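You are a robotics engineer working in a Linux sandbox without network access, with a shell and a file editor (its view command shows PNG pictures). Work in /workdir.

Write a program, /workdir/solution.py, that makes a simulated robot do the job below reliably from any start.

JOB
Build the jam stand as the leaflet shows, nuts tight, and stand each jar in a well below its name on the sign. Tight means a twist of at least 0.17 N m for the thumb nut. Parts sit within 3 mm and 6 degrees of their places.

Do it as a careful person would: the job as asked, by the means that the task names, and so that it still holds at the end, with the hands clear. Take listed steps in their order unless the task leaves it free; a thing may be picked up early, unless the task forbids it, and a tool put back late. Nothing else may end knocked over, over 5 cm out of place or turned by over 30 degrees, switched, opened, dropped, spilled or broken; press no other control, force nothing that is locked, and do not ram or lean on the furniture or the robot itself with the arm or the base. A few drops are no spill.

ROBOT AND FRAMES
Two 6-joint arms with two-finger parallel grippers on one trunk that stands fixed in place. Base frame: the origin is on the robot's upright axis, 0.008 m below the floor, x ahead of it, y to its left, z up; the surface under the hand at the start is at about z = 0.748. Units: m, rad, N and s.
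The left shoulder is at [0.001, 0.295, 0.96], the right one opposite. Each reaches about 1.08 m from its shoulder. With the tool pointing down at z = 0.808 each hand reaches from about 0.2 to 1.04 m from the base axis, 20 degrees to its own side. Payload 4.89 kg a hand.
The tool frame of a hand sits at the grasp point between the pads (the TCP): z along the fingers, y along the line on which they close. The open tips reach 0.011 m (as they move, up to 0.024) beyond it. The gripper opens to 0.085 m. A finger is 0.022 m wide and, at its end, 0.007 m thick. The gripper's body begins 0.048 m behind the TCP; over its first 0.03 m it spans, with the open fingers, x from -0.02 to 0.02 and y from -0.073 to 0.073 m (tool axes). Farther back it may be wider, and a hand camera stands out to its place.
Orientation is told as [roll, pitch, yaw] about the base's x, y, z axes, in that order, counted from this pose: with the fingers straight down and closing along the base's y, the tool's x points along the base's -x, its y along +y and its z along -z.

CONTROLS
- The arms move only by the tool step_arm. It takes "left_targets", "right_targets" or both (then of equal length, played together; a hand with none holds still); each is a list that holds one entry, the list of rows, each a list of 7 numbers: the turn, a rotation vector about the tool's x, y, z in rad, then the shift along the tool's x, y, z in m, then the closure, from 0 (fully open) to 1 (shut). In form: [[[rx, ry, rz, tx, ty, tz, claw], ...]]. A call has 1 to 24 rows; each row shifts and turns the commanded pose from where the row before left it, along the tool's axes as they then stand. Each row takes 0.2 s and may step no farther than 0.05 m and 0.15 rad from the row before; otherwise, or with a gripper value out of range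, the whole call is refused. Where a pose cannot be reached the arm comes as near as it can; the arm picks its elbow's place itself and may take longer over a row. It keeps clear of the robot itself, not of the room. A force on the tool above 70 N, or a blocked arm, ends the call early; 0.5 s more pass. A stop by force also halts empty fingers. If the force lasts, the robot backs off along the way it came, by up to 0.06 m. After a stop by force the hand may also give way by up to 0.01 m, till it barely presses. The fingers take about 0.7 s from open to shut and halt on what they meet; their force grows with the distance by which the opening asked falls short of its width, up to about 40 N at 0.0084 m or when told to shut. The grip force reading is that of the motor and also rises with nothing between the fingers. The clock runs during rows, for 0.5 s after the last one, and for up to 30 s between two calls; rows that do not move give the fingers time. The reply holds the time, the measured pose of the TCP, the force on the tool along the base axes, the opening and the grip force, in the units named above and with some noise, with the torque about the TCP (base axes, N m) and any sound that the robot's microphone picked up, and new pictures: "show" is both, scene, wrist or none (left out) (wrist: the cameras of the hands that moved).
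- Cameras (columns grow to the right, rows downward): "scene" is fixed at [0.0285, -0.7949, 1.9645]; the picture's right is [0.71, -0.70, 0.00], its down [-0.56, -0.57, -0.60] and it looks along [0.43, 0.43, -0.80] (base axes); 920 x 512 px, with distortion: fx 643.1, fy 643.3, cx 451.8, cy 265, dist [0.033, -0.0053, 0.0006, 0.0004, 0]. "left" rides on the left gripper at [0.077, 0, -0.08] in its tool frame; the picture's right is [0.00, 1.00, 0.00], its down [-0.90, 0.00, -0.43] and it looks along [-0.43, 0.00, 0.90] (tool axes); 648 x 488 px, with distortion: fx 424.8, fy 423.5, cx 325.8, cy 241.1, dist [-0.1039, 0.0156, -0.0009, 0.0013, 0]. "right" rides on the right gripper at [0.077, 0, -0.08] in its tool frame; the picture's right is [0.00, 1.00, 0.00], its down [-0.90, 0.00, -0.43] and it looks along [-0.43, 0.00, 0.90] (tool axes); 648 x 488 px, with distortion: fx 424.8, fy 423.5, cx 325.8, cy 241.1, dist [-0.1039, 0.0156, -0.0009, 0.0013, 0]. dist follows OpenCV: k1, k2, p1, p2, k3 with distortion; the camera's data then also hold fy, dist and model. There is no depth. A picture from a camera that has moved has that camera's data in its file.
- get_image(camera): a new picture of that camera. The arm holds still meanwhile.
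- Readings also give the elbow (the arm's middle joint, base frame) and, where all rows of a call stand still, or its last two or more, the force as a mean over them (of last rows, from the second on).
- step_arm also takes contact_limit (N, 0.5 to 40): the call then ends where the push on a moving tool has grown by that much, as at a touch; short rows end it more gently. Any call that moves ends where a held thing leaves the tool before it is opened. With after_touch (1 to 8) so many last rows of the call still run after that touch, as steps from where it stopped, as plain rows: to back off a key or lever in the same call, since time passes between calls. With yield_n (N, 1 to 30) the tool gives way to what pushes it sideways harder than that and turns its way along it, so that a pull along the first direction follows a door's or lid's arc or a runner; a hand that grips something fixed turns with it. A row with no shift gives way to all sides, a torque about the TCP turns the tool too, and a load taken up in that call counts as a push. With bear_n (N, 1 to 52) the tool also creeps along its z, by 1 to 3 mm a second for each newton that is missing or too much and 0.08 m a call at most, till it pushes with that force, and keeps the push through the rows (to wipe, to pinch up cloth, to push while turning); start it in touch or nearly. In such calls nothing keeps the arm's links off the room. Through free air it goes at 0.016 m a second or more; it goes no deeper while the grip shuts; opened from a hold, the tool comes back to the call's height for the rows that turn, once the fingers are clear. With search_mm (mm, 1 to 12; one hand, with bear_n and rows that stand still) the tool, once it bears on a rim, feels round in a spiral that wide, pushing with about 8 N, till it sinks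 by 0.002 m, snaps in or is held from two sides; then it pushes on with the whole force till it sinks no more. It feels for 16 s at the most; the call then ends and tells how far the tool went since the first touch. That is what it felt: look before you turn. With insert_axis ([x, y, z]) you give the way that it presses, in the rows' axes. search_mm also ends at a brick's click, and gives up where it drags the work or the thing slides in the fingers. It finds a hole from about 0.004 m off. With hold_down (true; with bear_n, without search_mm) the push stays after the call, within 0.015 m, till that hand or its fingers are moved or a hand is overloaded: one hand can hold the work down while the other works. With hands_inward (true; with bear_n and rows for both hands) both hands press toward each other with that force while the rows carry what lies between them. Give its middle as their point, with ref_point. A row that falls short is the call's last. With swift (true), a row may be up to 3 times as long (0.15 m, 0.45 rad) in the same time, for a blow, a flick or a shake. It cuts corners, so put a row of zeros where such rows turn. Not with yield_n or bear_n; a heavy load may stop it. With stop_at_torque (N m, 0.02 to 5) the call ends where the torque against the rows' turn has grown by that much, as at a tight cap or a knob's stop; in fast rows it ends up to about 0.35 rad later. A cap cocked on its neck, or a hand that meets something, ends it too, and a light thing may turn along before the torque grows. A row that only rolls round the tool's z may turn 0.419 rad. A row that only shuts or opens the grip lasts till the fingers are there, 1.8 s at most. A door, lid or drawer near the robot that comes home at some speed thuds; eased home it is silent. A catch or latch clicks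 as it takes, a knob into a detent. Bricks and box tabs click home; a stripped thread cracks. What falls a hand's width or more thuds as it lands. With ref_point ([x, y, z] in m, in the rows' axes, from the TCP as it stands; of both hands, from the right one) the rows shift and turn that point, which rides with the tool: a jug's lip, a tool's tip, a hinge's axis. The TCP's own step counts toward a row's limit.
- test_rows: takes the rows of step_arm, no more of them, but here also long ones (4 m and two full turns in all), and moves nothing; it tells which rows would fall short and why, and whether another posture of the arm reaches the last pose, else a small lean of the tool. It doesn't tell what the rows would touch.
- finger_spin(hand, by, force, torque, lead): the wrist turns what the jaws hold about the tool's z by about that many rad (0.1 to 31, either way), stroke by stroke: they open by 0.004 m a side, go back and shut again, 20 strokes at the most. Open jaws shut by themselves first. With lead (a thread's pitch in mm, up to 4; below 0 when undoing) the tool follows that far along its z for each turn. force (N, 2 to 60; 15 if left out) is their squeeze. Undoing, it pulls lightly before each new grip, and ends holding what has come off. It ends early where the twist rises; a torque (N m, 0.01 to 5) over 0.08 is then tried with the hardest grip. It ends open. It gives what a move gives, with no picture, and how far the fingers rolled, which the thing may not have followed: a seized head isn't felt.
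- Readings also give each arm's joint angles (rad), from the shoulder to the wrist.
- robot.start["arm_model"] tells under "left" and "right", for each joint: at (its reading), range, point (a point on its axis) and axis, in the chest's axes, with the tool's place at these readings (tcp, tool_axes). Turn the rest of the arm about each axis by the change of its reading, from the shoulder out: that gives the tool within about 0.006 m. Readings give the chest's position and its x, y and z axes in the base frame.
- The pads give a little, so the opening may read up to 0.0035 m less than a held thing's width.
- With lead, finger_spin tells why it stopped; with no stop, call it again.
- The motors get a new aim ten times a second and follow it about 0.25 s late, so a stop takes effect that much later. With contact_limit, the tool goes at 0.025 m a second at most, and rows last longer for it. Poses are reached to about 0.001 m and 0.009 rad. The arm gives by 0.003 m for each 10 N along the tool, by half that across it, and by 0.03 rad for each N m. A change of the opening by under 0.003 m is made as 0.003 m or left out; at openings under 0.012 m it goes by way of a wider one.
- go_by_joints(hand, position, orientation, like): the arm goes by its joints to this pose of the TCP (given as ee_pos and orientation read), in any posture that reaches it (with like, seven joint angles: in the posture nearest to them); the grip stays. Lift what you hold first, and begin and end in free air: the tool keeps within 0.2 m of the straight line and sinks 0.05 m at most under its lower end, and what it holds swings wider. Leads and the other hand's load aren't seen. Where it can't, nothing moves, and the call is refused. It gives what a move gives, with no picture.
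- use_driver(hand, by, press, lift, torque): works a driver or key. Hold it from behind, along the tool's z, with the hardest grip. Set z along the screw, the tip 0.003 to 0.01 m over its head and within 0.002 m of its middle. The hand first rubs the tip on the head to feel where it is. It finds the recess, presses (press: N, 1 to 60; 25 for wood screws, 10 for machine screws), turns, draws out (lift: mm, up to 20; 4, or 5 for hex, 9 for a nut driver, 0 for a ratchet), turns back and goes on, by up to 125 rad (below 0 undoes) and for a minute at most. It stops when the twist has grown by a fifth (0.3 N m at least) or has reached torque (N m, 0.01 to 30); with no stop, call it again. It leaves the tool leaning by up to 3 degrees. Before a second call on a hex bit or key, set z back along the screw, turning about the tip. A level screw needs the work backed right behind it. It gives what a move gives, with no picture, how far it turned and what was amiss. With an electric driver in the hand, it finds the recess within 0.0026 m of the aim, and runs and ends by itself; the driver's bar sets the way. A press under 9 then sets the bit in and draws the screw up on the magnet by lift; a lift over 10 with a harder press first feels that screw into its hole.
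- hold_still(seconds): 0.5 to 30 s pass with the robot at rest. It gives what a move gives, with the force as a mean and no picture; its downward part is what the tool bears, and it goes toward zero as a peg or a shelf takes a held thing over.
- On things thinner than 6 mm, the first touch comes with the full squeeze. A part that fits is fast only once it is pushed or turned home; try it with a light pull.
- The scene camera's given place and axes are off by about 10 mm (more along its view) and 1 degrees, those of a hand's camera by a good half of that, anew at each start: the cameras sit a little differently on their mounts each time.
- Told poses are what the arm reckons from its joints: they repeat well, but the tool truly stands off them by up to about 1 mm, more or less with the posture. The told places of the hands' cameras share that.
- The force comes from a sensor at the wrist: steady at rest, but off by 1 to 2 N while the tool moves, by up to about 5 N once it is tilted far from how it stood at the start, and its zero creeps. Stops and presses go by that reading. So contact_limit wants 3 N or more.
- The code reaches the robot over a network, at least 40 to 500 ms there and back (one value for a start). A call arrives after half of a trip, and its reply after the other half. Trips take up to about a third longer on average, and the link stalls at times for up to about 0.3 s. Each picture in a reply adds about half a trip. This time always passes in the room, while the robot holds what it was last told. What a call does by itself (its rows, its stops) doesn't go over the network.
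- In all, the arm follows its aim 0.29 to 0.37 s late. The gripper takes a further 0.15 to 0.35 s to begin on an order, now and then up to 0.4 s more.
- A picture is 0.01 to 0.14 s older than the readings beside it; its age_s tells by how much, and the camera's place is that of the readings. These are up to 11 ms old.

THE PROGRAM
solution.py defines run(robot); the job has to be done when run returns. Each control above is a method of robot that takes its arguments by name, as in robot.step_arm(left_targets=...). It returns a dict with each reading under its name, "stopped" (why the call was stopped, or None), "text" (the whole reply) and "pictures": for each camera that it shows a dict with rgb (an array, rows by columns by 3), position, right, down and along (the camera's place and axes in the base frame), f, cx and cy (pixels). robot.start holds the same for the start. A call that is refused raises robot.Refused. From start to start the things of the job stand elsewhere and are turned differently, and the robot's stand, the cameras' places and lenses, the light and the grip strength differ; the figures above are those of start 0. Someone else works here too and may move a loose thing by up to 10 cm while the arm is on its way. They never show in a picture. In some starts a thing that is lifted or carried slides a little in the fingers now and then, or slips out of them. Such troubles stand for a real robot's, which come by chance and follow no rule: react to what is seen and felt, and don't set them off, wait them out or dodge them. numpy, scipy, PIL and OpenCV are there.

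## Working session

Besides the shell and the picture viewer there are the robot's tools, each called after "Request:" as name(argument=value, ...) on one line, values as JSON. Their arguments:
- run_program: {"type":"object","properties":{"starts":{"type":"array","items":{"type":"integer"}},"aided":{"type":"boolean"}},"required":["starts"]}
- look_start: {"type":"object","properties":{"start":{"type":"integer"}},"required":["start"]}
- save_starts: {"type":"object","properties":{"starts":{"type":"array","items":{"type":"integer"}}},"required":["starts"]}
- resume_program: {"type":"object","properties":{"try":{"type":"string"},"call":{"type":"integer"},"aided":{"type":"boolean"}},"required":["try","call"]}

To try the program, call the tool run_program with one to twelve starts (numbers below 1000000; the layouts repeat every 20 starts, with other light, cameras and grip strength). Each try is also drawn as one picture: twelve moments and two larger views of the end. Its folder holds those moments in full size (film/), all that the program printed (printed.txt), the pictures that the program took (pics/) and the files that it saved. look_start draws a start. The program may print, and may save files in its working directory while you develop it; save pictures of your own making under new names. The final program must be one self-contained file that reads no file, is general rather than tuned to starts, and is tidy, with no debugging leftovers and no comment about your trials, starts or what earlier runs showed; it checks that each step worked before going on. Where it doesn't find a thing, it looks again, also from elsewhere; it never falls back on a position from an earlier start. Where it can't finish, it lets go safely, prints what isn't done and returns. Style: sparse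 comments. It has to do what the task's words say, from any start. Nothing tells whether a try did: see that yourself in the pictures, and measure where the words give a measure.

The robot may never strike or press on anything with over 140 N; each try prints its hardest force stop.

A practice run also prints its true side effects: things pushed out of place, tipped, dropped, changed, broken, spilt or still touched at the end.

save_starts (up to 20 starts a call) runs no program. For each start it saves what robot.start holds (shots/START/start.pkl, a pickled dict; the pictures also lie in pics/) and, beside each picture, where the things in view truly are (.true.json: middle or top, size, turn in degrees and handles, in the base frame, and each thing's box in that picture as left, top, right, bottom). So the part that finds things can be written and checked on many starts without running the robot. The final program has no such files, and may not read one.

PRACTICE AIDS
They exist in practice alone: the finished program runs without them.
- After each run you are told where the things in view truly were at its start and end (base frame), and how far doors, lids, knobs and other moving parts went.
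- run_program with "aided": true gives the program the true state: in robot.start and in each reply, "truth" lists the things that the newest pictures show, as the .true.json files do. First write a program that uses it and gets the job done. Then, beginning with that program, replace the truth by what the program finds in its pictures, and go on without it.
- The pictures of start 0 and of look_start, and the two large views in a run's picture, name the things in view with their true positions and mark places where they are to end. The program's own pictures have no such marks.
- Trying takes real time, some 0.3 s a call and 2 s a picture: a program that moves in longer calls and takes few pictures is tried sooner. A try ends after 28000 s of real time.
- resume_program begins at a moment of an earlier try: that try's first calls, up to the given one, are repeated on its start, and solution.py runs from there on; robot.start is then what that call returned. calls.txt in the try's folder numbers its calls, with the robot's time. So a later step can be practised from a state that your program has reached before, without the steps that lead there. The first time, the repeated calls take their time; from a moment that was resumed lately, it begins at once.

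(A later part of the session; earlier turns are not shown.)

View /tmp/m2.png

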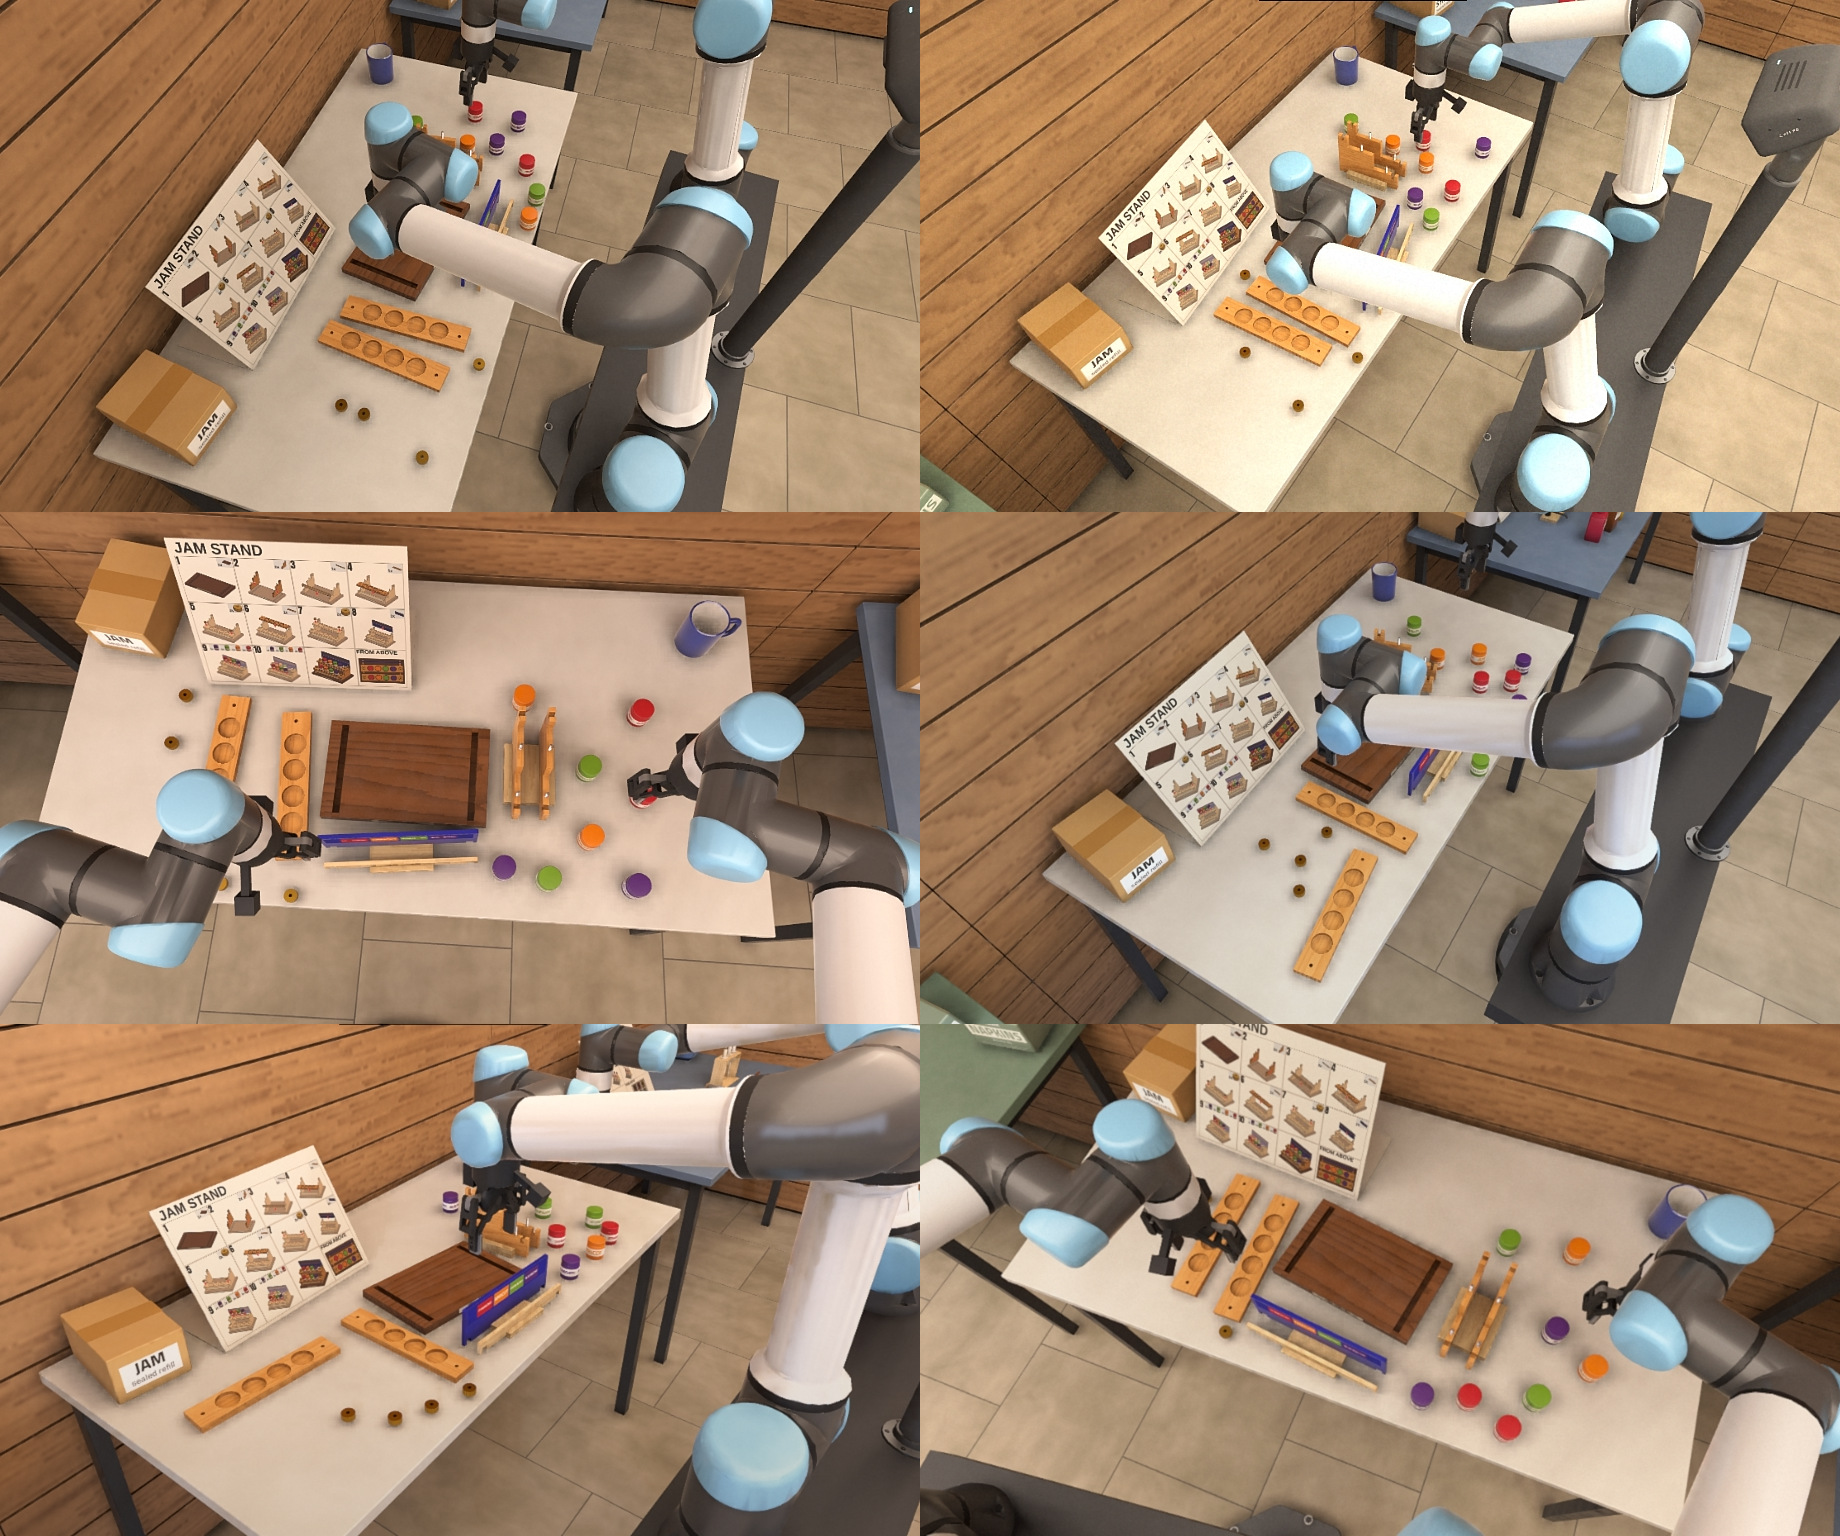

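Request:
look_start(start=4)

```text
time: 0.0
left_ee_pos: [0.5429, 0.2406, 1.0863]
left_orientation: [-0.002, 0.0, 0.0]
left_contact_force: [0.0, 0.0, 0.0]
left_moment: [0.0, 0.0, 0.0]
left_opening: 0.0852
left_grip_force: 0.0
left_joint angles: [0.093, 0.023, 0.0, 1.693, 1.716, 1.569, 0.093]
left_elbow: [0.069, 0.4118, 1.3849]
right_ee_pos: [0.5682, -0.225, 1.0912]
right_orientation: [0.0, 0.0, 0.0]
right_contact_force: [0.0, 0.0, 0.0]
right_moment: [0.0, 0.0, 0.0]
right_opening: 0.0852
right_grip_force: 0.0
right_joint angles: [0.119, 0.093, 0.0, 1.607, 1.7, 1.571, 0.119]
right_elbow: [0.098, -0.408, 1.3829]
chest position: [0.0001, 0.0001, 0.96]
chest axes: [[1.0, 0.0, 0.0], [0.0, 1.0, 0.0], [0.0, 0.0, 1.0]]
pictures: runs/002_start4/pics/000_scene.png, runs/002_start4/pics/000_right.png, runs/002_start4/pics/000_left.png
```

```bash
cd /workdir; mkdir -p dev; cat > dev/lib0.py <<'E'
import numpy as np, cv2, pickle
from scipy.spatial.transform import Rotation as Rot
R0=np.diag([-1.,1,-1])
def R_of(o): return Rot.from_euler('xyz',o).as_matrix()@R0
def ori(yaw=0,pitch=0,roll=0): return R_of([roll,pitch,yaw])
class Cam:
    def __init__(s,p):
        s.C=np.array(p['position'],float); s.R=np.array([p['right'],p['down'],p['along']],float)
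        s.K=np.array([[p['f'],0,p['cx']],[0,p.get('fy',p['f']),p['cy']],[0,0,1.]]); s.d=np.array(p.get('dist',[0]*5),float); s.rgb=p.get('rgb')
    def proj(s,P):
        P=(np.asarray(P,float).reshape(-1,3)-s.C)@s.R.T
        return cv2.projectPoints(P,np.zeros(3),np.zeros(3),s.K,s.d)[0].reshape(-1,2)
    def ray(s,uv):
        n=cv2.undistortPoints(np.asarray(uv,float).reshape(-1,1,2),s.K,s.d).reshape(-1,2)
        return np.c_[n,np.ones(len(n))]@s.R
    def hit(s,uv,z):
        r=s.ray(uv); return s.C+r*((z-s.C[2])/r[:,2:3])
class Bot:
    def __init__(s,robot):
        s.r=robot; s.last=robot.start; s.claw={'left':0,'right':0}
    def pose(s,h): return np.array(s.last[h+'_ee_pos']),R_of(s.last[h+'_orientation'])
    def move(s,h,p,R,claw=None,step=0.045,**kw):
        if claw is not None: s.claw[h]=claw
        p0,Ra=s.pose(h); p=np.array(p,float)
        rv=Rot.from_matrix(Ra.T@R).as_rotvec()
        n=int(max(1,np.ceil(np.linalg.norm(p-p0)/step),np.ceil(np.linalg.norm(rv)/0.14)))
        rows=[]
        for i in range(n):
            Ri=Ra@Rot.from_rotvec(rv*i/n).as_matrix()
            rows.append([*map(float,rv/n),*map(float,Ri.T@(p-p0)/n),s.claw[h]])
        for i in range(0,n,24):
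            s.last=s.r.step_arm(**{h+'_targets':[rows[i:i+24]]},**kw)
            if s.last['stopped']: print('STOP',s.last['stopped']); break
        p1,R1=s.pose(h)
        print('move',h,p.round(4),'err',((p1-p)*1000).round(1),np.degrees(Rot.from_matrix(R1@R.T).as_rotvec()).round(2),'F',s.last[h+'_contact_force'])
        return s.last
    def look(s,h,target,dist,yaw=0,pitch=0,roll=0):
        R=ori(yaw,pitch,roll)
        c=np.array(target)-R@np.array([-0.43,0,0.903])*dist
        s.move(h,c-R@np.array([0.077,0,-0.08]),R)
        return s.r.get_image(camera=h)
E
python3 - <<'E'
exec(open('dev/lib0.py').read())
d=pickle.load(open('shots/0/start.pkl','rb'))
c=Cam(d['pictures']['left']); print(c.hit([[250,397],[480,403]],0.748))
c=Cam(d['pictures']['scene']); print(c.hit([[400,120],[500,190]],0.748))
for z in (0.95,1.0,1.05): print(c.hit([[436,17],[551,92]],z))
print({k:v for k,v in d['pictures']['left'].items() if k!='rgb'})
E
```

```text
[[ 0.91378058 -0.0644072   0.748     ]
 [ 0.9286169   0.25051606  0.748     ]]
[[ 0.94045971  0.33453459  0.748     ]
 [ 0.94074618 -0.05374634  0.748     ]]
[[ 1.15008582  0.39800031  0.95      ]
 [ 1.12489438 -0.03913369  0.95      ]]
[[ 1.09480805  0.33920779  1.        ]
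 [ 1.07085818 -0.0763819   1.        ]]
[[ 1.03953029  0.28041526  1.05      ]
 [ 1.01682199 -0.11363012  1.05      ]]
{'position': array([0.4816, 0.0376, 1.1653]), 'right': array([3.0e-04, 1.0e+00, 1.3e-03]), 'down': array([ 9.030e-01, -8.000e-04,  4.296e-01]), 'along': array([ 0.4296,  0.001 , -0.903 ]), 'f': 424.8, 'cx': 325.8, 'cy': 241.1, 'fy': 423.5, 'dist': array([-0.1039,  0.0156, -0.0009,  0.0013,  0.    ]), 'model': 'radial', 'age_s': 0.028}
```

View /workdir/runs/002_start4/pics/000_left.png

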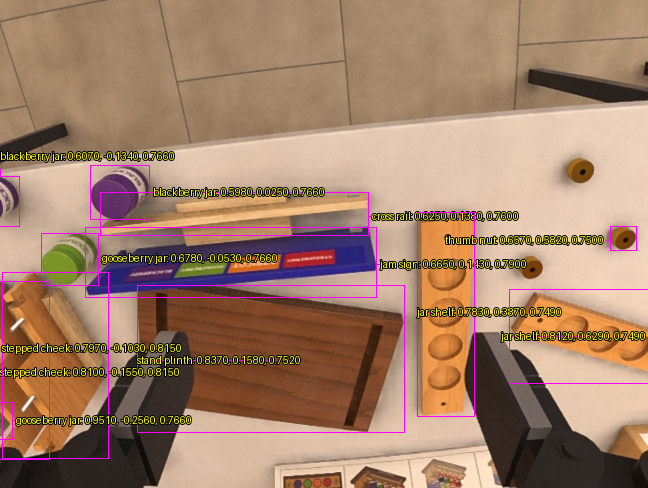

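```bash
cd /workdir; cat dev/lib0.py > solution.py; cat >> solution.py <<'E'
def run(robot):
    b=Bot(robot)
    print(robot.start['truth'])
    r=np.radians
    b.look('left',[0.985,0.14,0.88],0.42,pitch=r(-40))
    for z,x in ((0.95,1.015),(0.87,0.98),(0.80,0.945)):
        for y in (0.24,0.04):
            b.look('left',[x+0.015,y,z+0.03],0.19,pitch=r(-40))
    b.move('left',[0.6,0.3,1.1],ori())
    # sign, rail, plinth
    b.look('left',[0.5,-0.068,0.83],0.3,pitch=r(-40))
    b.look('left',[0.5,0.05,0.80],0.2,pitch=r(-40))
    b.look('left',[0.5,0.05,0.78],0.25,yaw=r(-90),pitch=r(-20))
    b.look('left',[0.73,-0.108,0.77],0.33,pitch=r(25))
    b.look('left',[0.70,0.13,0.77],0.3,yaw=r(-90),pitch=r(25))
    b.look('left',[0.505,0.402,0.756],0.16)
    b.move('left',[0.6,0.3,1.1],ori())
    b.look('right',[0.74,-0.422,0.85],0.25,yaw=r(57),pitch=r(-35))
    b.look('right',[0.755,-0.40,0.82],0.25,yaw=r(57),pitch=r(25))
    b.look('right',[0.755,-0.40,0.82],0.28,yaw=r(-33),pitch=r(-15))
    b.look('right',[0.64,-0.12,0.76],0.25,yaw=r(10),pitch=r(-10))
    print(b.last['text'])
    print({k:v for k,v in b.last.items() if k not in('text','truth','pictures')})
E
```

```text
(no output)
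```

Request:
run_program(starts=[0], aided=true)

```text
start 0: the program ran to its end; ended at 57 s after 36 calls; force stops 0; side effects: none; picture: runs/003_start0/film.png
truly, at the start (base frame, m): stand plinth middle [0.731, -0.108, 0.759], turned -80.0 degrees; stepped cheek middle [0.74, -0.422, 0.821], turned -123.0 degrees; stepped cheek middle [0.77, -0.377, 0.821], turned -123.0 degrees; cross rail middle [0.474, -0.068, 0.766], turned -91.0 degrees; jam sign middle [0.514, -0.068, 0.796], turned -91.0 degrees; jar shelf middle [0.702, 0.13, 0.755], turned -3.0 degrees; jar shelf middle [0.76, 0.363, 0.755], turned 106.0 degrees; gooseberry jar middle [0.479, -0.32, 0.772], turned 98.0 degrees; apricot jar middle [0.517, -0.57, 0.772], turned 154.0 degrees; strawberry jar middle [0.5, -0.399, 0.772], turned -168.0 degrees; blackberry jar middle [0.575, -0.343, 0.772], turned 24.0 degrees; blackberry jar middle [0.622, -0.581, 0.772], turned -113.0 degrees; strawberry jar middle [0.579, -0.421, 0.772], turned -55.0 degrees; apricot jar middle [0.858, -0.535, 0.772], turned 174.0 degrees; gooseberry jar middle [0.728, -0.569, 0.772], turned 174.0 degrees; thumb nut middle [0.505, 0.402, 0.756], turned 73.0 degrees
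truly, at the end (base frame, m): stand plinth middle [0.731, -0.108, 0.759], turned -80.0 degrees; stepped cheek middle [0.74, -0.422, 0.821], turned -123.0 degrees; stepped cheek middle [0.77, -0.377, 0.821], turned -123.0 degrees; cross rail middle [0.474, -0.068, 0.766], turned -91.0 degrees; jam sign middle [0.514, -0.068, 0.796], turned -91.0 degrees; jar shelf middle [0.702, 0.13, 0.755], turned -3.0 degrees; jar shelf middle [0.76, 0.363, 0.755], turned 106.0 degrees; gooseberry jar middle [0.479, -0.32, 0.772], turned 98.0 degrees; apricot jar middle [0.517, -0.57, 0.772], turned 154.0 degrees; strawberry jar middle [0.5, -0.399, 0.772], turned -168.0 degrees; blackberry jar middle [0.575, -0.343, 0.772], turned 24.0 degrees; blackberry jar middle [0.622, -0.581, 0.772], turned -113.0 degrees; strawberry jar middle [0.579, -0.421, 0.772], turned -55.0 degrees; apricot jar middle [0.858, -0.535, 0.772], turned 174.0 degrees; gooseberry jar middle [0.728, -0.569, 0.772], turned 174.0 degrees; thumb nut middle [0.505, 0.402, 0.756], turned 73.0 degrees
.5, -1.4, 1.3]
move left [0.5    0.1285 0.9065] err [-1.1  0.2  0.3] [ 0.12 -0.22  0.07] F [1.1, -1.0, -0.9]
move left [ 0.7633 -0.108   0.995 ] err [-48.5  45.1 -16.4] [ -6.66  -6.76 -15.76] F [0.6, -0.2, 0.7]
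move left [0.7    0.0965 0.965 ] err [-0.9 -0.1  0.9] [ 0.1   0.26 -0.  ] F [-1.6, -0.7, 1.7]
move left [0.5132 0.402  0.8205] err [-0.1 -0.4 -1. ] [-0.4  -0.29 -0.  ] F [0.6, 0.9, 0.4]
move left [0.6 0.3 1.1] err [ 0.2 -2.  -0.9] [ 0.4  -0.11 -0.11] F [0.3, -0.3, 0.3]
move right [ 0.6809 -0.5131  0.9519] err [ 0.3 -0.3  0.1] [-0.12 -0.31  0.29] F [0.0, -0.5, 0.3]
move right [ 0.7735 -0.3715  0.965 ] err [ 0.1  0.  -0.5] [ 0.17  0.33 -0.39] F [0.1, 0.8, 0.3]
move right [ 0.6823 -0.3528  0.9757] err [-0.1  0.1 -0. ] [ 0.13 -0.3   0.3 ] F [0.4, 0.6, -0.6]
move right [ 0.5855 -0.1296  0.8982] err [ 0.7  0.2 -0.3] [-0.34  0.32 -0.19] F [0.6, 0.1, -0.4]
time: 56.7
left_ee_pos: [0.6001, 0.2982, 1.0989]
left_orientation: [0.005, -0.002, -0.002]
left_contact_force: [-0.2, -0.1, 0.0]
left_moment: [0.03, -0.03, 0.0]
left_opening: 0.0851
left_grip_force: 0.0
left_joint angles: [-0.021, 0.112, 0.0, 1.566, 1.679, 1.576, -0.021]
left_elbow: [0.1072, 0.414, 1.382]
right_ee_pos: [0.5862, -0.1294, 0.8979]
right_orientation: [-0.005, -0.168, 0.172]
right_contact_force: [0.6, 0.1, -0.4]
right_moment: [-0.01, 0.07, 0.0]
right_opening: 0.0851
right_grip_force: 0.1
right_joint angles: [0.29, 0.335, 0.0, 1.899, 2.4, 1.595, 0.115]
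right_elbow: [0.1919, -0.373, 1.3609]
right joints allow a turn about the tool's z of: [2.793, -3.142]
chest position: [-0.0001, 0.0002, 0.96]
chest axes: [[1.0, 0.0, 0.0], [0.0, 1.0, 0.0], [0.0, 0.0, 1.0]]
{'stopped': None, 'time': 56.7, 'left_ee_pos': [0.6001, 0.2982, 1.0989], 'left_orientation': [0.005, -0.002, -0.002], 'left_contact_force': [-0.2, -0.1, 0.0], 'left_moment': [0.03, -0.03, 0.0], 'left_opening': 0.0851, 'left_grip_force': 0.0, 'left_joint angles': [-0.021, 0.112, 0.0, 1.566, 1.679, 1.576, -0.021], 'left_elbow': [0.1072, 0.414, 1.382], 'right_ee_pos': [0.5862, -0.1294, 0.8979], 'right_orientation': [-0.005, -0.168, 0.172], 'right_contact_force': [0.6, 0.1, -0.4], 'right_moment': [-0.01, 0.07, 0.0], 'right_opening': 0.0851, 'right_grip_force': 0.1, 'right_joint angles': [0.29, 0.335, 0.0, 1.899, 2.4, 1.595, 0.115], 'right_elbow': [0.1919, -0.373, 1.3609], "right joints allow a turn about the tool's z of": [2.793, -3.142], 'chest position': [-0.0001, 0.0002, 0.96], 'chest axes': [[1.0, 0.0, 0.0], [0.0, 1.0, 0.0], [0.0, 0.0, 1.0]]}
```

```bash
cd /workdir; R=runs/003_start0; ls $R $R/pics; cut -c1-400 $R/printed.txt | head -20; head -c 1500 $R/calls.txt; cat > dev/mont.py <<'E'
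import sys,cv2,numpy as np
# mont.py out cols scale rot files...
out,cols,sc,rot=sys.argv[1],int(sys.argv[2]),float(sys.argv[3]),int(sys.argv[4])
ims=[]
for f in sys.argv[5:]:
    im=cv2.imread(f)
    if rot and 'scene' not in f: im=im[::-1,::-1].copy()
    im=cv2.resize(im,None,fx=sc,fy=sc,interpolation=cv2.INTER_CUBIC if sc>1 else cv2.INTER_AREA)
    cv2.putText(im,f.split('/')[-1][:-4] if len(set(x.split('/')[1] for x in sys.argv[5:]))==1 else f.split('/')[1]+' '+f.split('/')[-1][:-4],(3,14),0,0.5,(0,255,255),1)
    ims.append(im)
h=max(i.shape[0] for i in ims);w=max(i.shape[1] for i in ims)
ims=[cv2.copyMakeBorder(i,0,h-i.shape[0],0,w-i.shape[1],0) for i in ims]
while len(ims)%cols: ims.append(ims[0]*0)
cv2.imwrite(out,np.vstack([np.hstack(ims[i:i+cols]) for i in range(0,len(ims),cols)]))
E
F=($(ls $R/pics/*_left.png)); python3 dev/mont.py /tmp/m.png 2 1.4 1 ${F[@]:2:6}
```

```text
runs/003_start0:
calls.txt
film
film.png
pics
printed.txt
solution.py

runs/003_start0/pics:
000_left.json
000_left.png
000_right.json
000_right.png
000_scene.json
000_scene.png
002_left.json
002_left.png
004_left.json
004_left.png
007_left.json
007_left.png
009_left.json
009_left.png
012_left.json
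012_left.png
014_left.json
014_left.png
017_left.json
017_left.png
021_left.json
021_left.png
023_left.json
023_left.png
026_left.json
026_left.png
028_left.json
028_left.png
031_left.json
031_left.png
033_left.json
033_left.png
037_right.json
037_right.png
040_right.json
040_right.png
042_right.json
042_right.png
045_right.json
045_right.png
[{'name': 'stand plinth', 'centre': [0.731, -0.108, 0.759], 'size': [0.32, 0.2, 0.02], 'yaw': -80.0, 'tilt': 0, 'foot_top_z': [0.749, 0.769]}, {'name': 'stepped cheek', 'centre': [0.74, -0.422, 0.821], 'size': [0.012, 0.18, 0.135], 'yaw': -123.0, 'tilt': 0, 'foot_top_z': [0.753, 0.888]}, {'name': 'stepped cheek', 'centre': [0.77, -0.377, 0.821], 'size': [0.012, 0.18, 0.135], 'yaw': -123.0, 'tilt':
move left [0.7133 0.14   1.0427] err [-0.4  0.1  0.2] [ 0.    0.01 -0.17] F [-0.2, -1.4, -0.2]
move left [0.9675 0.24   1.0471] err [-0.4  0.6 -0. ] [ 0.09 -0.11  0.25] F [0.3, -1.4, 0.4]
move left [0.9675 0.04   1.0471] err [-0.6 -0.5 -0. ] [0.09 0.06 0.25] F [0.3, -1.4, 0.8]
move left [0.9325 0.24   0.9671] err [ 2.2 -0.8 -0.8] [ 0.    0.12 -0.29] F [0.0, -1.6, 1.2]
move left [0.9325 0.04   0.9671] err [-0.1  2.6  1.8] [-0.22 -0.11 -0.18] F [-0.3, -1.6, 0.0]
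move left [0.8975 0.24   0.8971] err [-1.1 -1.8 -1. ] [0.09 0.06 0.19] F [1.3, -1.5, 0.8]
move left [0.8975 0.04   0.8971] err [0.5 0.5 0.4] [0.09 0.06 0.19] F [0.1, -0.7, 0.5]
move left [0.6 0.3 1.1] err [ 0.3  2.1 -0.4] [-0.4  -0.63 -0.4 ] F [-0.2, 0.7, 0.9]
move left [ 0.3375 -0.068   0.9428] err [-0.8  0.7 -0.4] [0.4  0.41 0.33] F [0.6, -1.2, 1.0]
move left [0.4284 0.05   0.8713] err [ 0.8 -0.6  0.2] [-0.13  0.41 -0.4 ] F [0.5, -1.4, 1.3]
move left [0.5    0.1285 0.9065] err [-1.1  0.2  0.3] [ 0.12 -0.22  0.07] F [1.1, -1.0, -0.9]
move left [ 0.7633 -0.108   0.995 ] err [-48.5  45.1 -16.4] [ -6.66  -6.76 -15.76] F [0.6, -0.2, 0.7]
move left [0.7    0.0965 0.965 ] err [-0.9 -0.1  0.9] [ 0.1   0.26 -0.  ] F [-1.6, -0.7, 1.7]
move left [0.5132 0.402  0.8205] err [-0.1 -0.4 -1. ] [-0.4  -0.29 -0.  ] F [0.6, 0.9, 0.4]
move left [0.6 0.3 1.1] err [ 0.2 -2.  -0.9] [ 0.4  -0.11 -0.11] F [0.3, -0.3, 0.3]
move right [ 0.6809 -0.5131  0.9519] err [ 0.3 -0.3  0.1] [-0.12 -0.31  0.29] F [0.0, -0.5, 0.3]
move right [ 0.7735 -0.3715  0.965 ] err [ 0.1  0.  -0.5] [ 0.17  0.33 -0.39] F [0.1, 0.8, 0.3]
move right [ 0.6823 -0.3528  0.9757] err [-0.1  0.1 -0. ] [ 0.13 -0.3   0.3 ] F [0.4, 0.6, -0.6]
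move right [ 0.5855 -0.1296  0.8982] err [ 0.7  0.2 -0.3] [-0.34  0.32 -0.19] F [0.6, 0.1, -0.4]
1 1.9 s step_arm
2 2.1 s get_image
3 4.7 s step_arm
4 4.8 s get_image
5 6.8 s step_arm
6 7.0 s get_image
7 9.8 s step_arm
8 10.1 s get_image
9 12.9 s step_arm
10 13.1 s get_image
11 16.0 s step_arm
12 16.2 s get_image
13 19.0 s step_arm
14 19.2 s get_image
15 22.2 s step_arm
16 25.3 s step_arm
17 25.5 s get_image
18 27.2 s step_arm
19 27.4 s get_image
20 30.8 s step_arm
21 30.9 s get_image
22 34.2 s step_arm
23 34.4 s get_image
24 37.4 s step_arm
25 37.6 s get_image
26 41.0 s step_arm
27 41.1 s get_image
28 43.5 s step_arm
29 46.1 s step_arm
30 46.3 s get_image
31 49.7 s step_arm
32 49.9 s get_image
33 54.4 s step_arm
34 54.6 s get_image
35 56.7 s step_arm
36 56.9 s get_image
```

View /tmp/m.png

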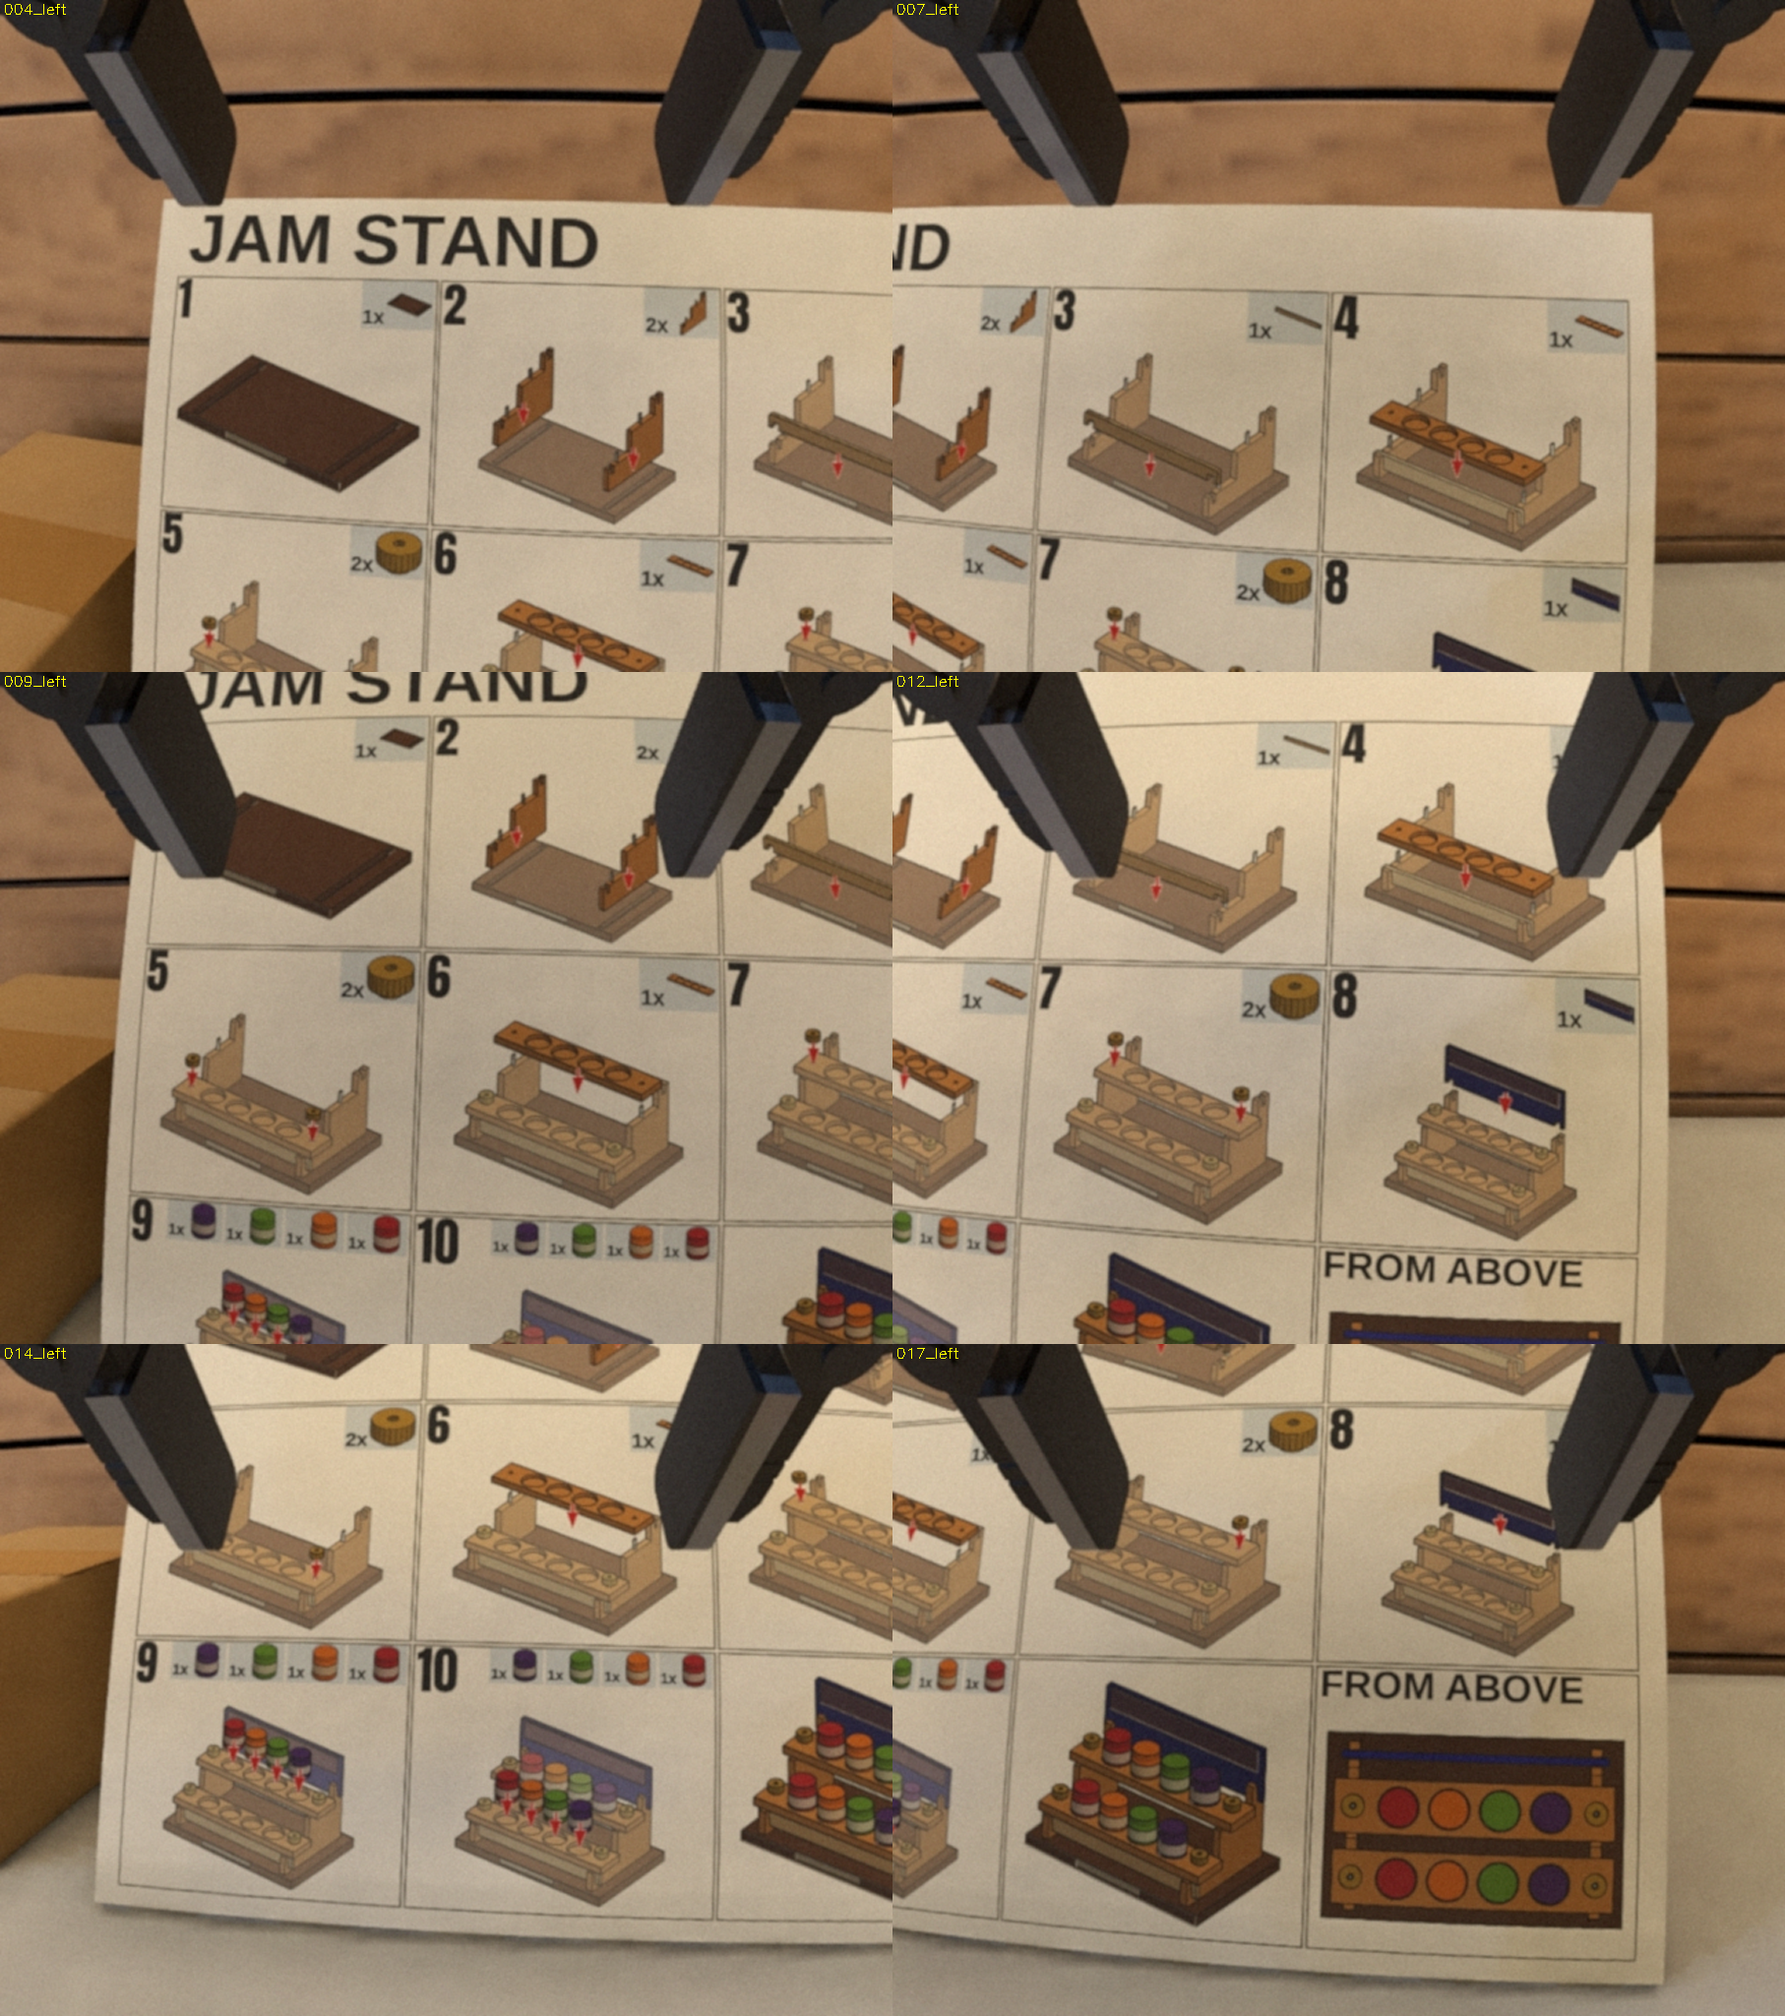

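```bash
cd /workdir; R=runs/003_start0; python3 dev/mont.py /tmp/m.png 3 1.0 1 $R/pics/0{21,23,26,28,31,33}_left.png;  python3 dev/mont.py /tmp/m2.png 2 1.4 1 $R/pics/0{37,40,42,45}_right.png
```

```text
(no output)
```

View /tmp/m.png

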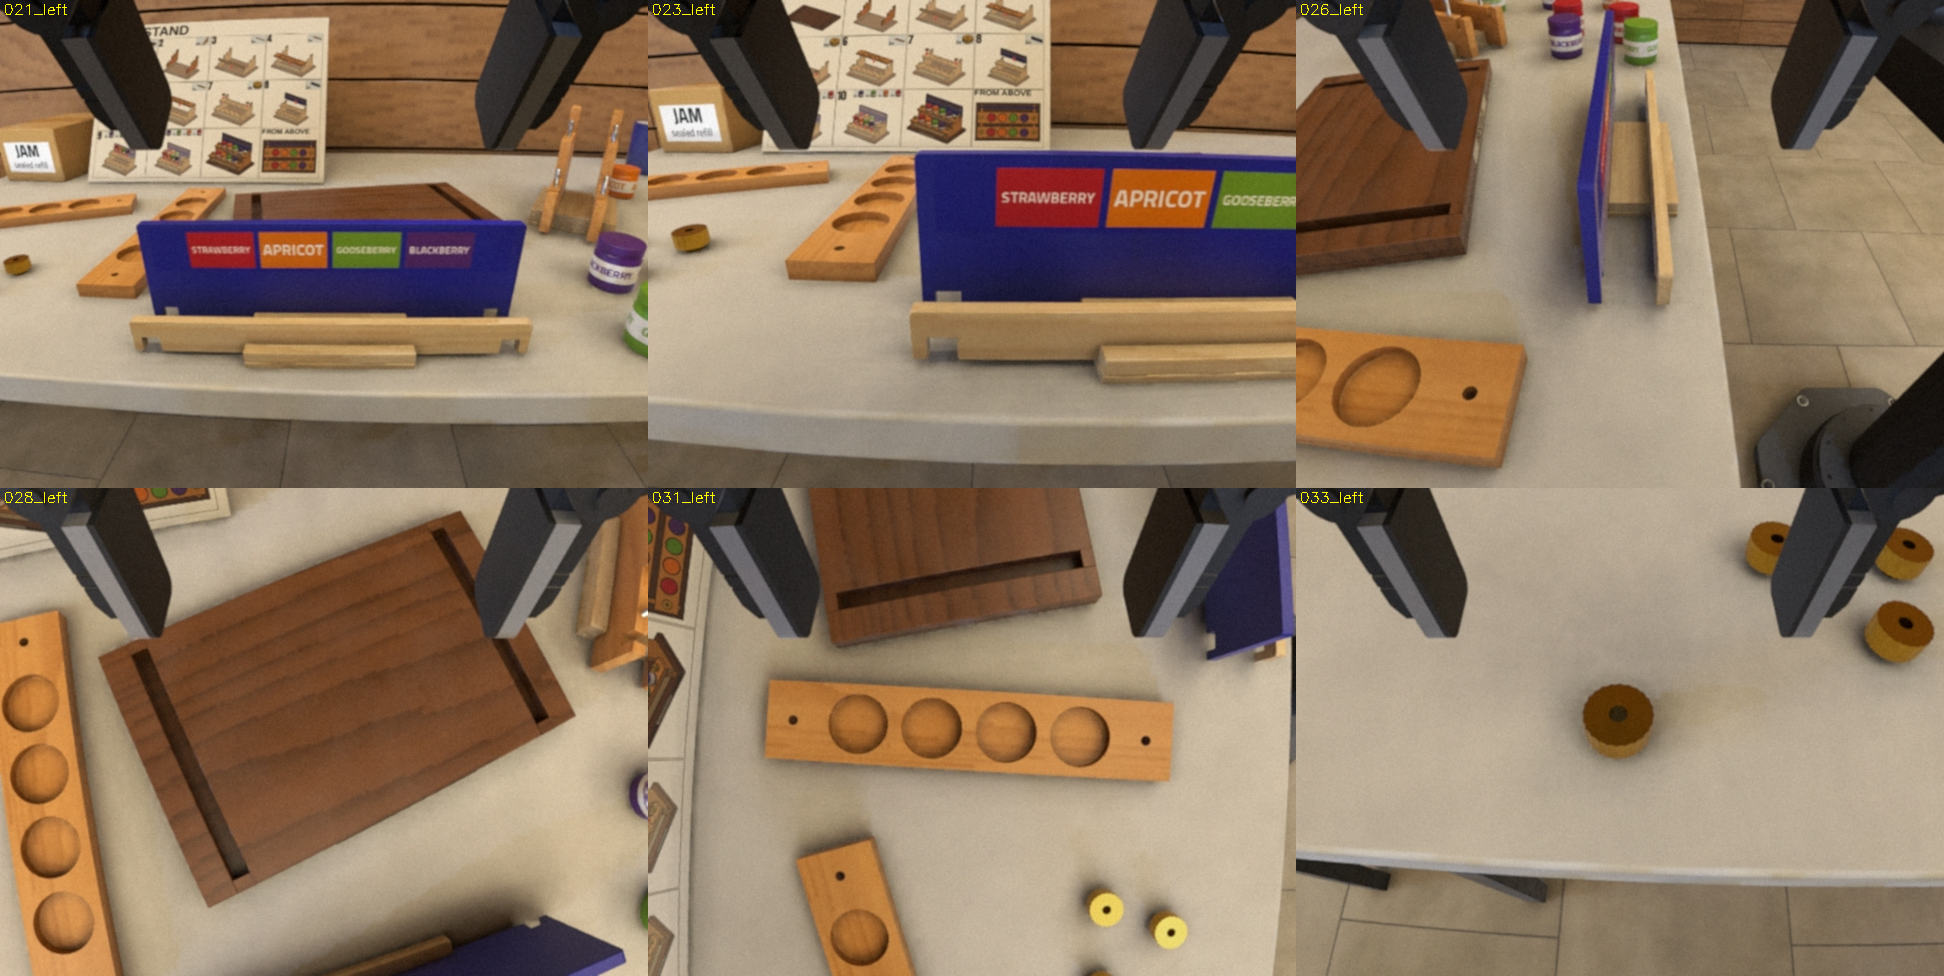

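View /tmp/m2.png

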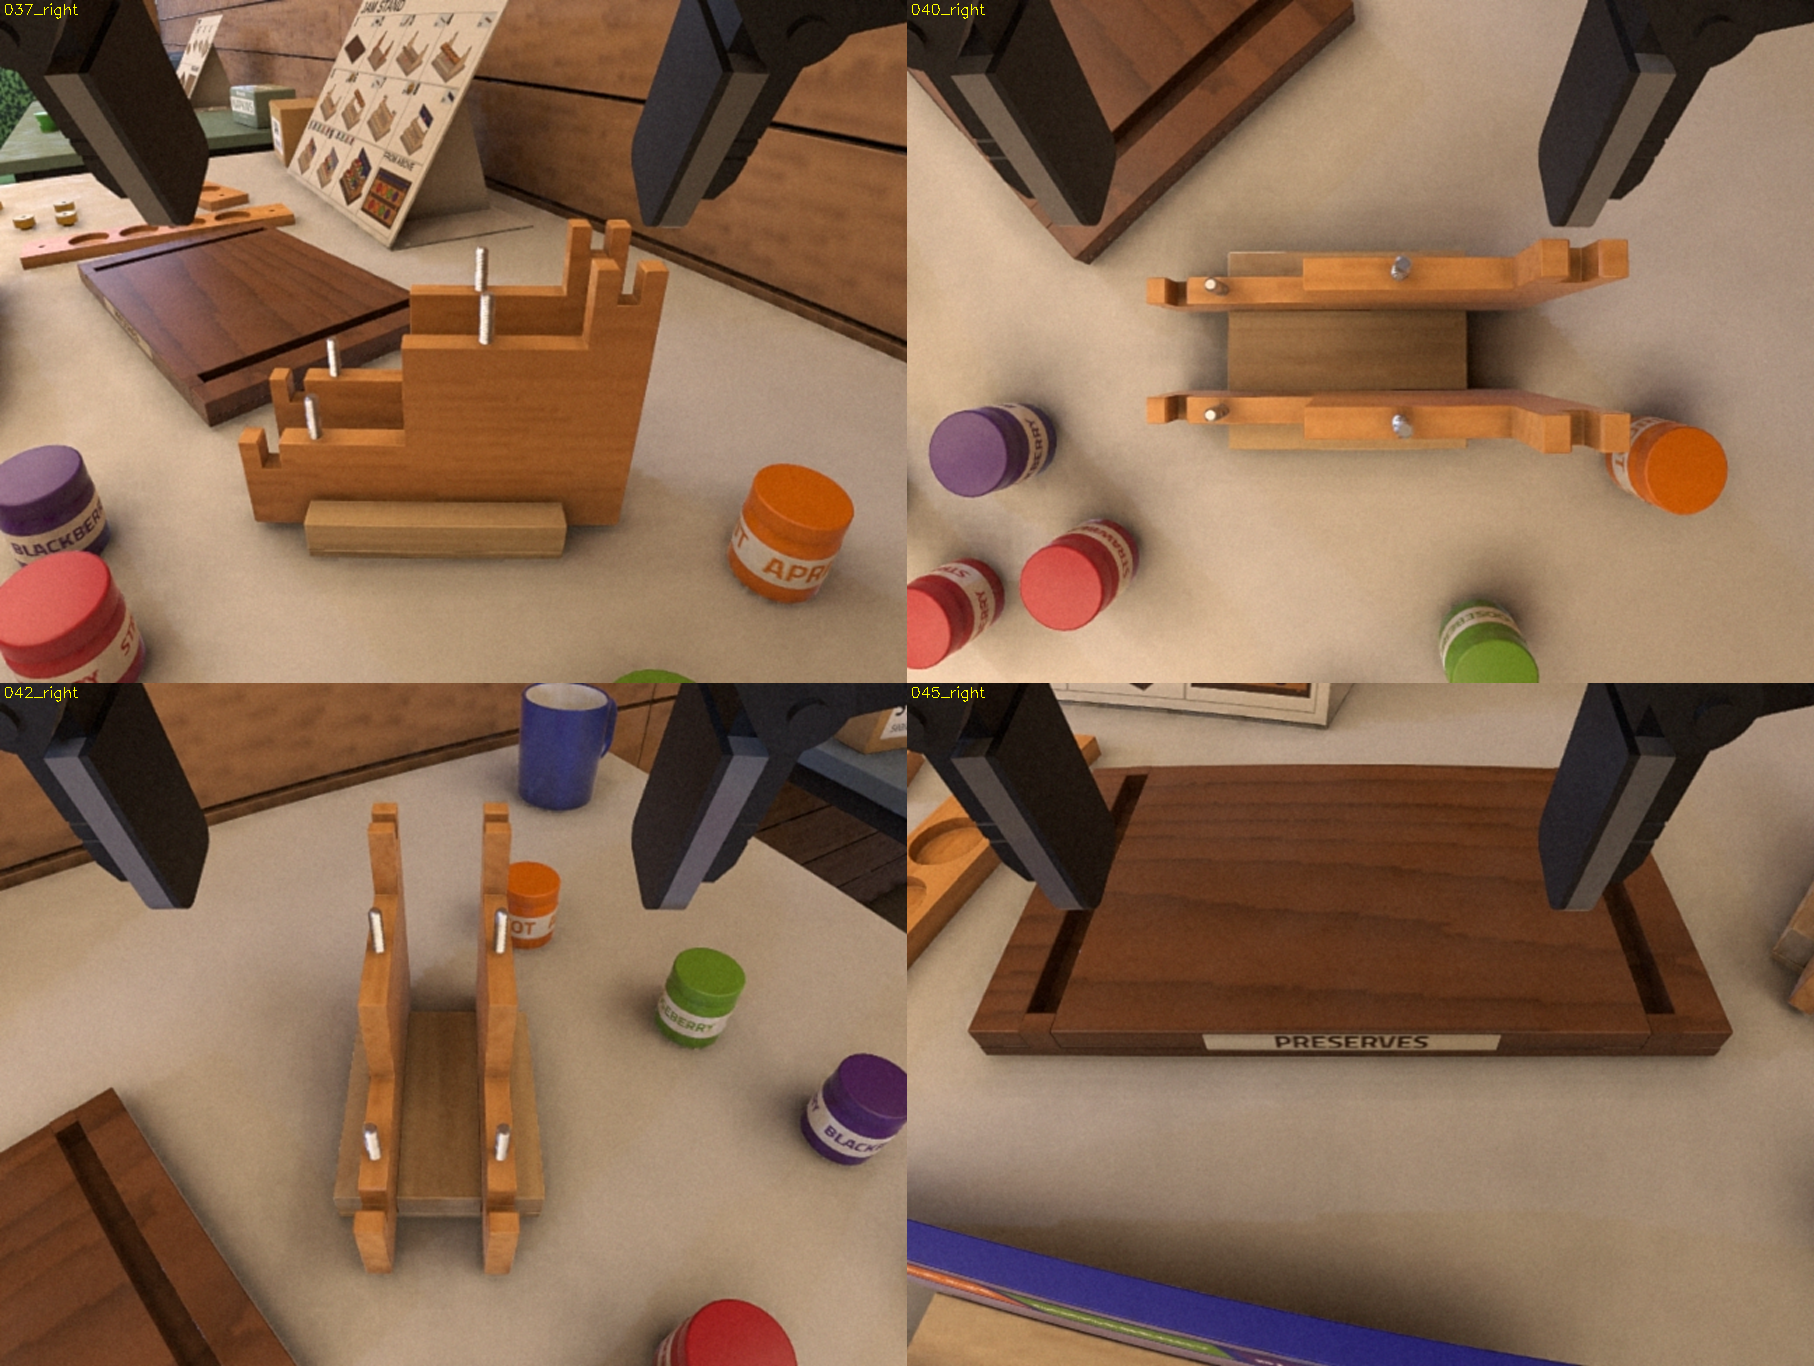

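```bash
cd /workdir; cat dev/lib0.py > solution.py; cat >> solution.py <<'E'
def run(robot):
    b=Bot(robot)
    h='left'
    p,R=b.pose(h)
    def st(rows,tag='',**kw):
        nonlocal p,R
        b.last=robot.step_arm(left_targets=[rows],**kw)
        for r in rows:
            p=p+R@np.array(r[3:6]); R=R@Rot.from_rotvec(r[:3]).as_matrix()
        p1,R1=b.pose(h)
        print(tag,b.last['time'],'err',((p1-p)*1000).round(1),(1000*Rot.from_matrix(R1@R.T).as_rotvec()).round(0),b.last['left_opening'],b.last['left_joint angles'])
    Z=[0,0,0,0,0,0,0]
    st([Z],'zero')
    st([[0,0,0,0,0.04,0,0]]*4,'y')
    st([Z],'zero');st([Z]*3,'zero')
    for i in range(5): st([[0,0,0,0,-0.0005,0,0]],'-y.5')
    for i in range(5): st([[0,0,0,0.0005,0,0,0]],'x.5')
    st([[0,0,0.1,0,0,0,0]]*3,'rz')
    st([Z],'zero');st([Z]*3,'zero')
    for i in range(6): st([[0,0,-0.002,0,0,0,0]],'-rz2')
    st([[0,0.1,0,0,0,0,0]]*2,'ry')
    st([Z]*3,'zero')
    for i in range(6): st([[0,-0.002,0,0,0,0,0]],'-ry2')
    st([[0,0.1,0.1,0.03,0,0.02,0]]*2,'mix')
    st([Z]*3,'zero')
    b.last=robot.hold_still(seconds=2)
    st([Z]*3,'zero')
    b.move('left',[0.58,0.55,0.83],ori())
    p,R=b.pose(h)
    for c in (0,0.2,0.3,0.4,0.5,0.6,0.7,0.8,0.86,0.91,1.0):
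        st([[0,0,0,0,0,0,c]]*2,'claw %.2f'%c,show='wrist')
    print(robot.test_rows(left_targets=[[[0,0,0,-0.6,0,0,0]]])['text'])
    print(robot.test_rows(left_targets=[[[0,0,0,-0.1,0,0,0]]]))
E
```

```text
(no output)
```

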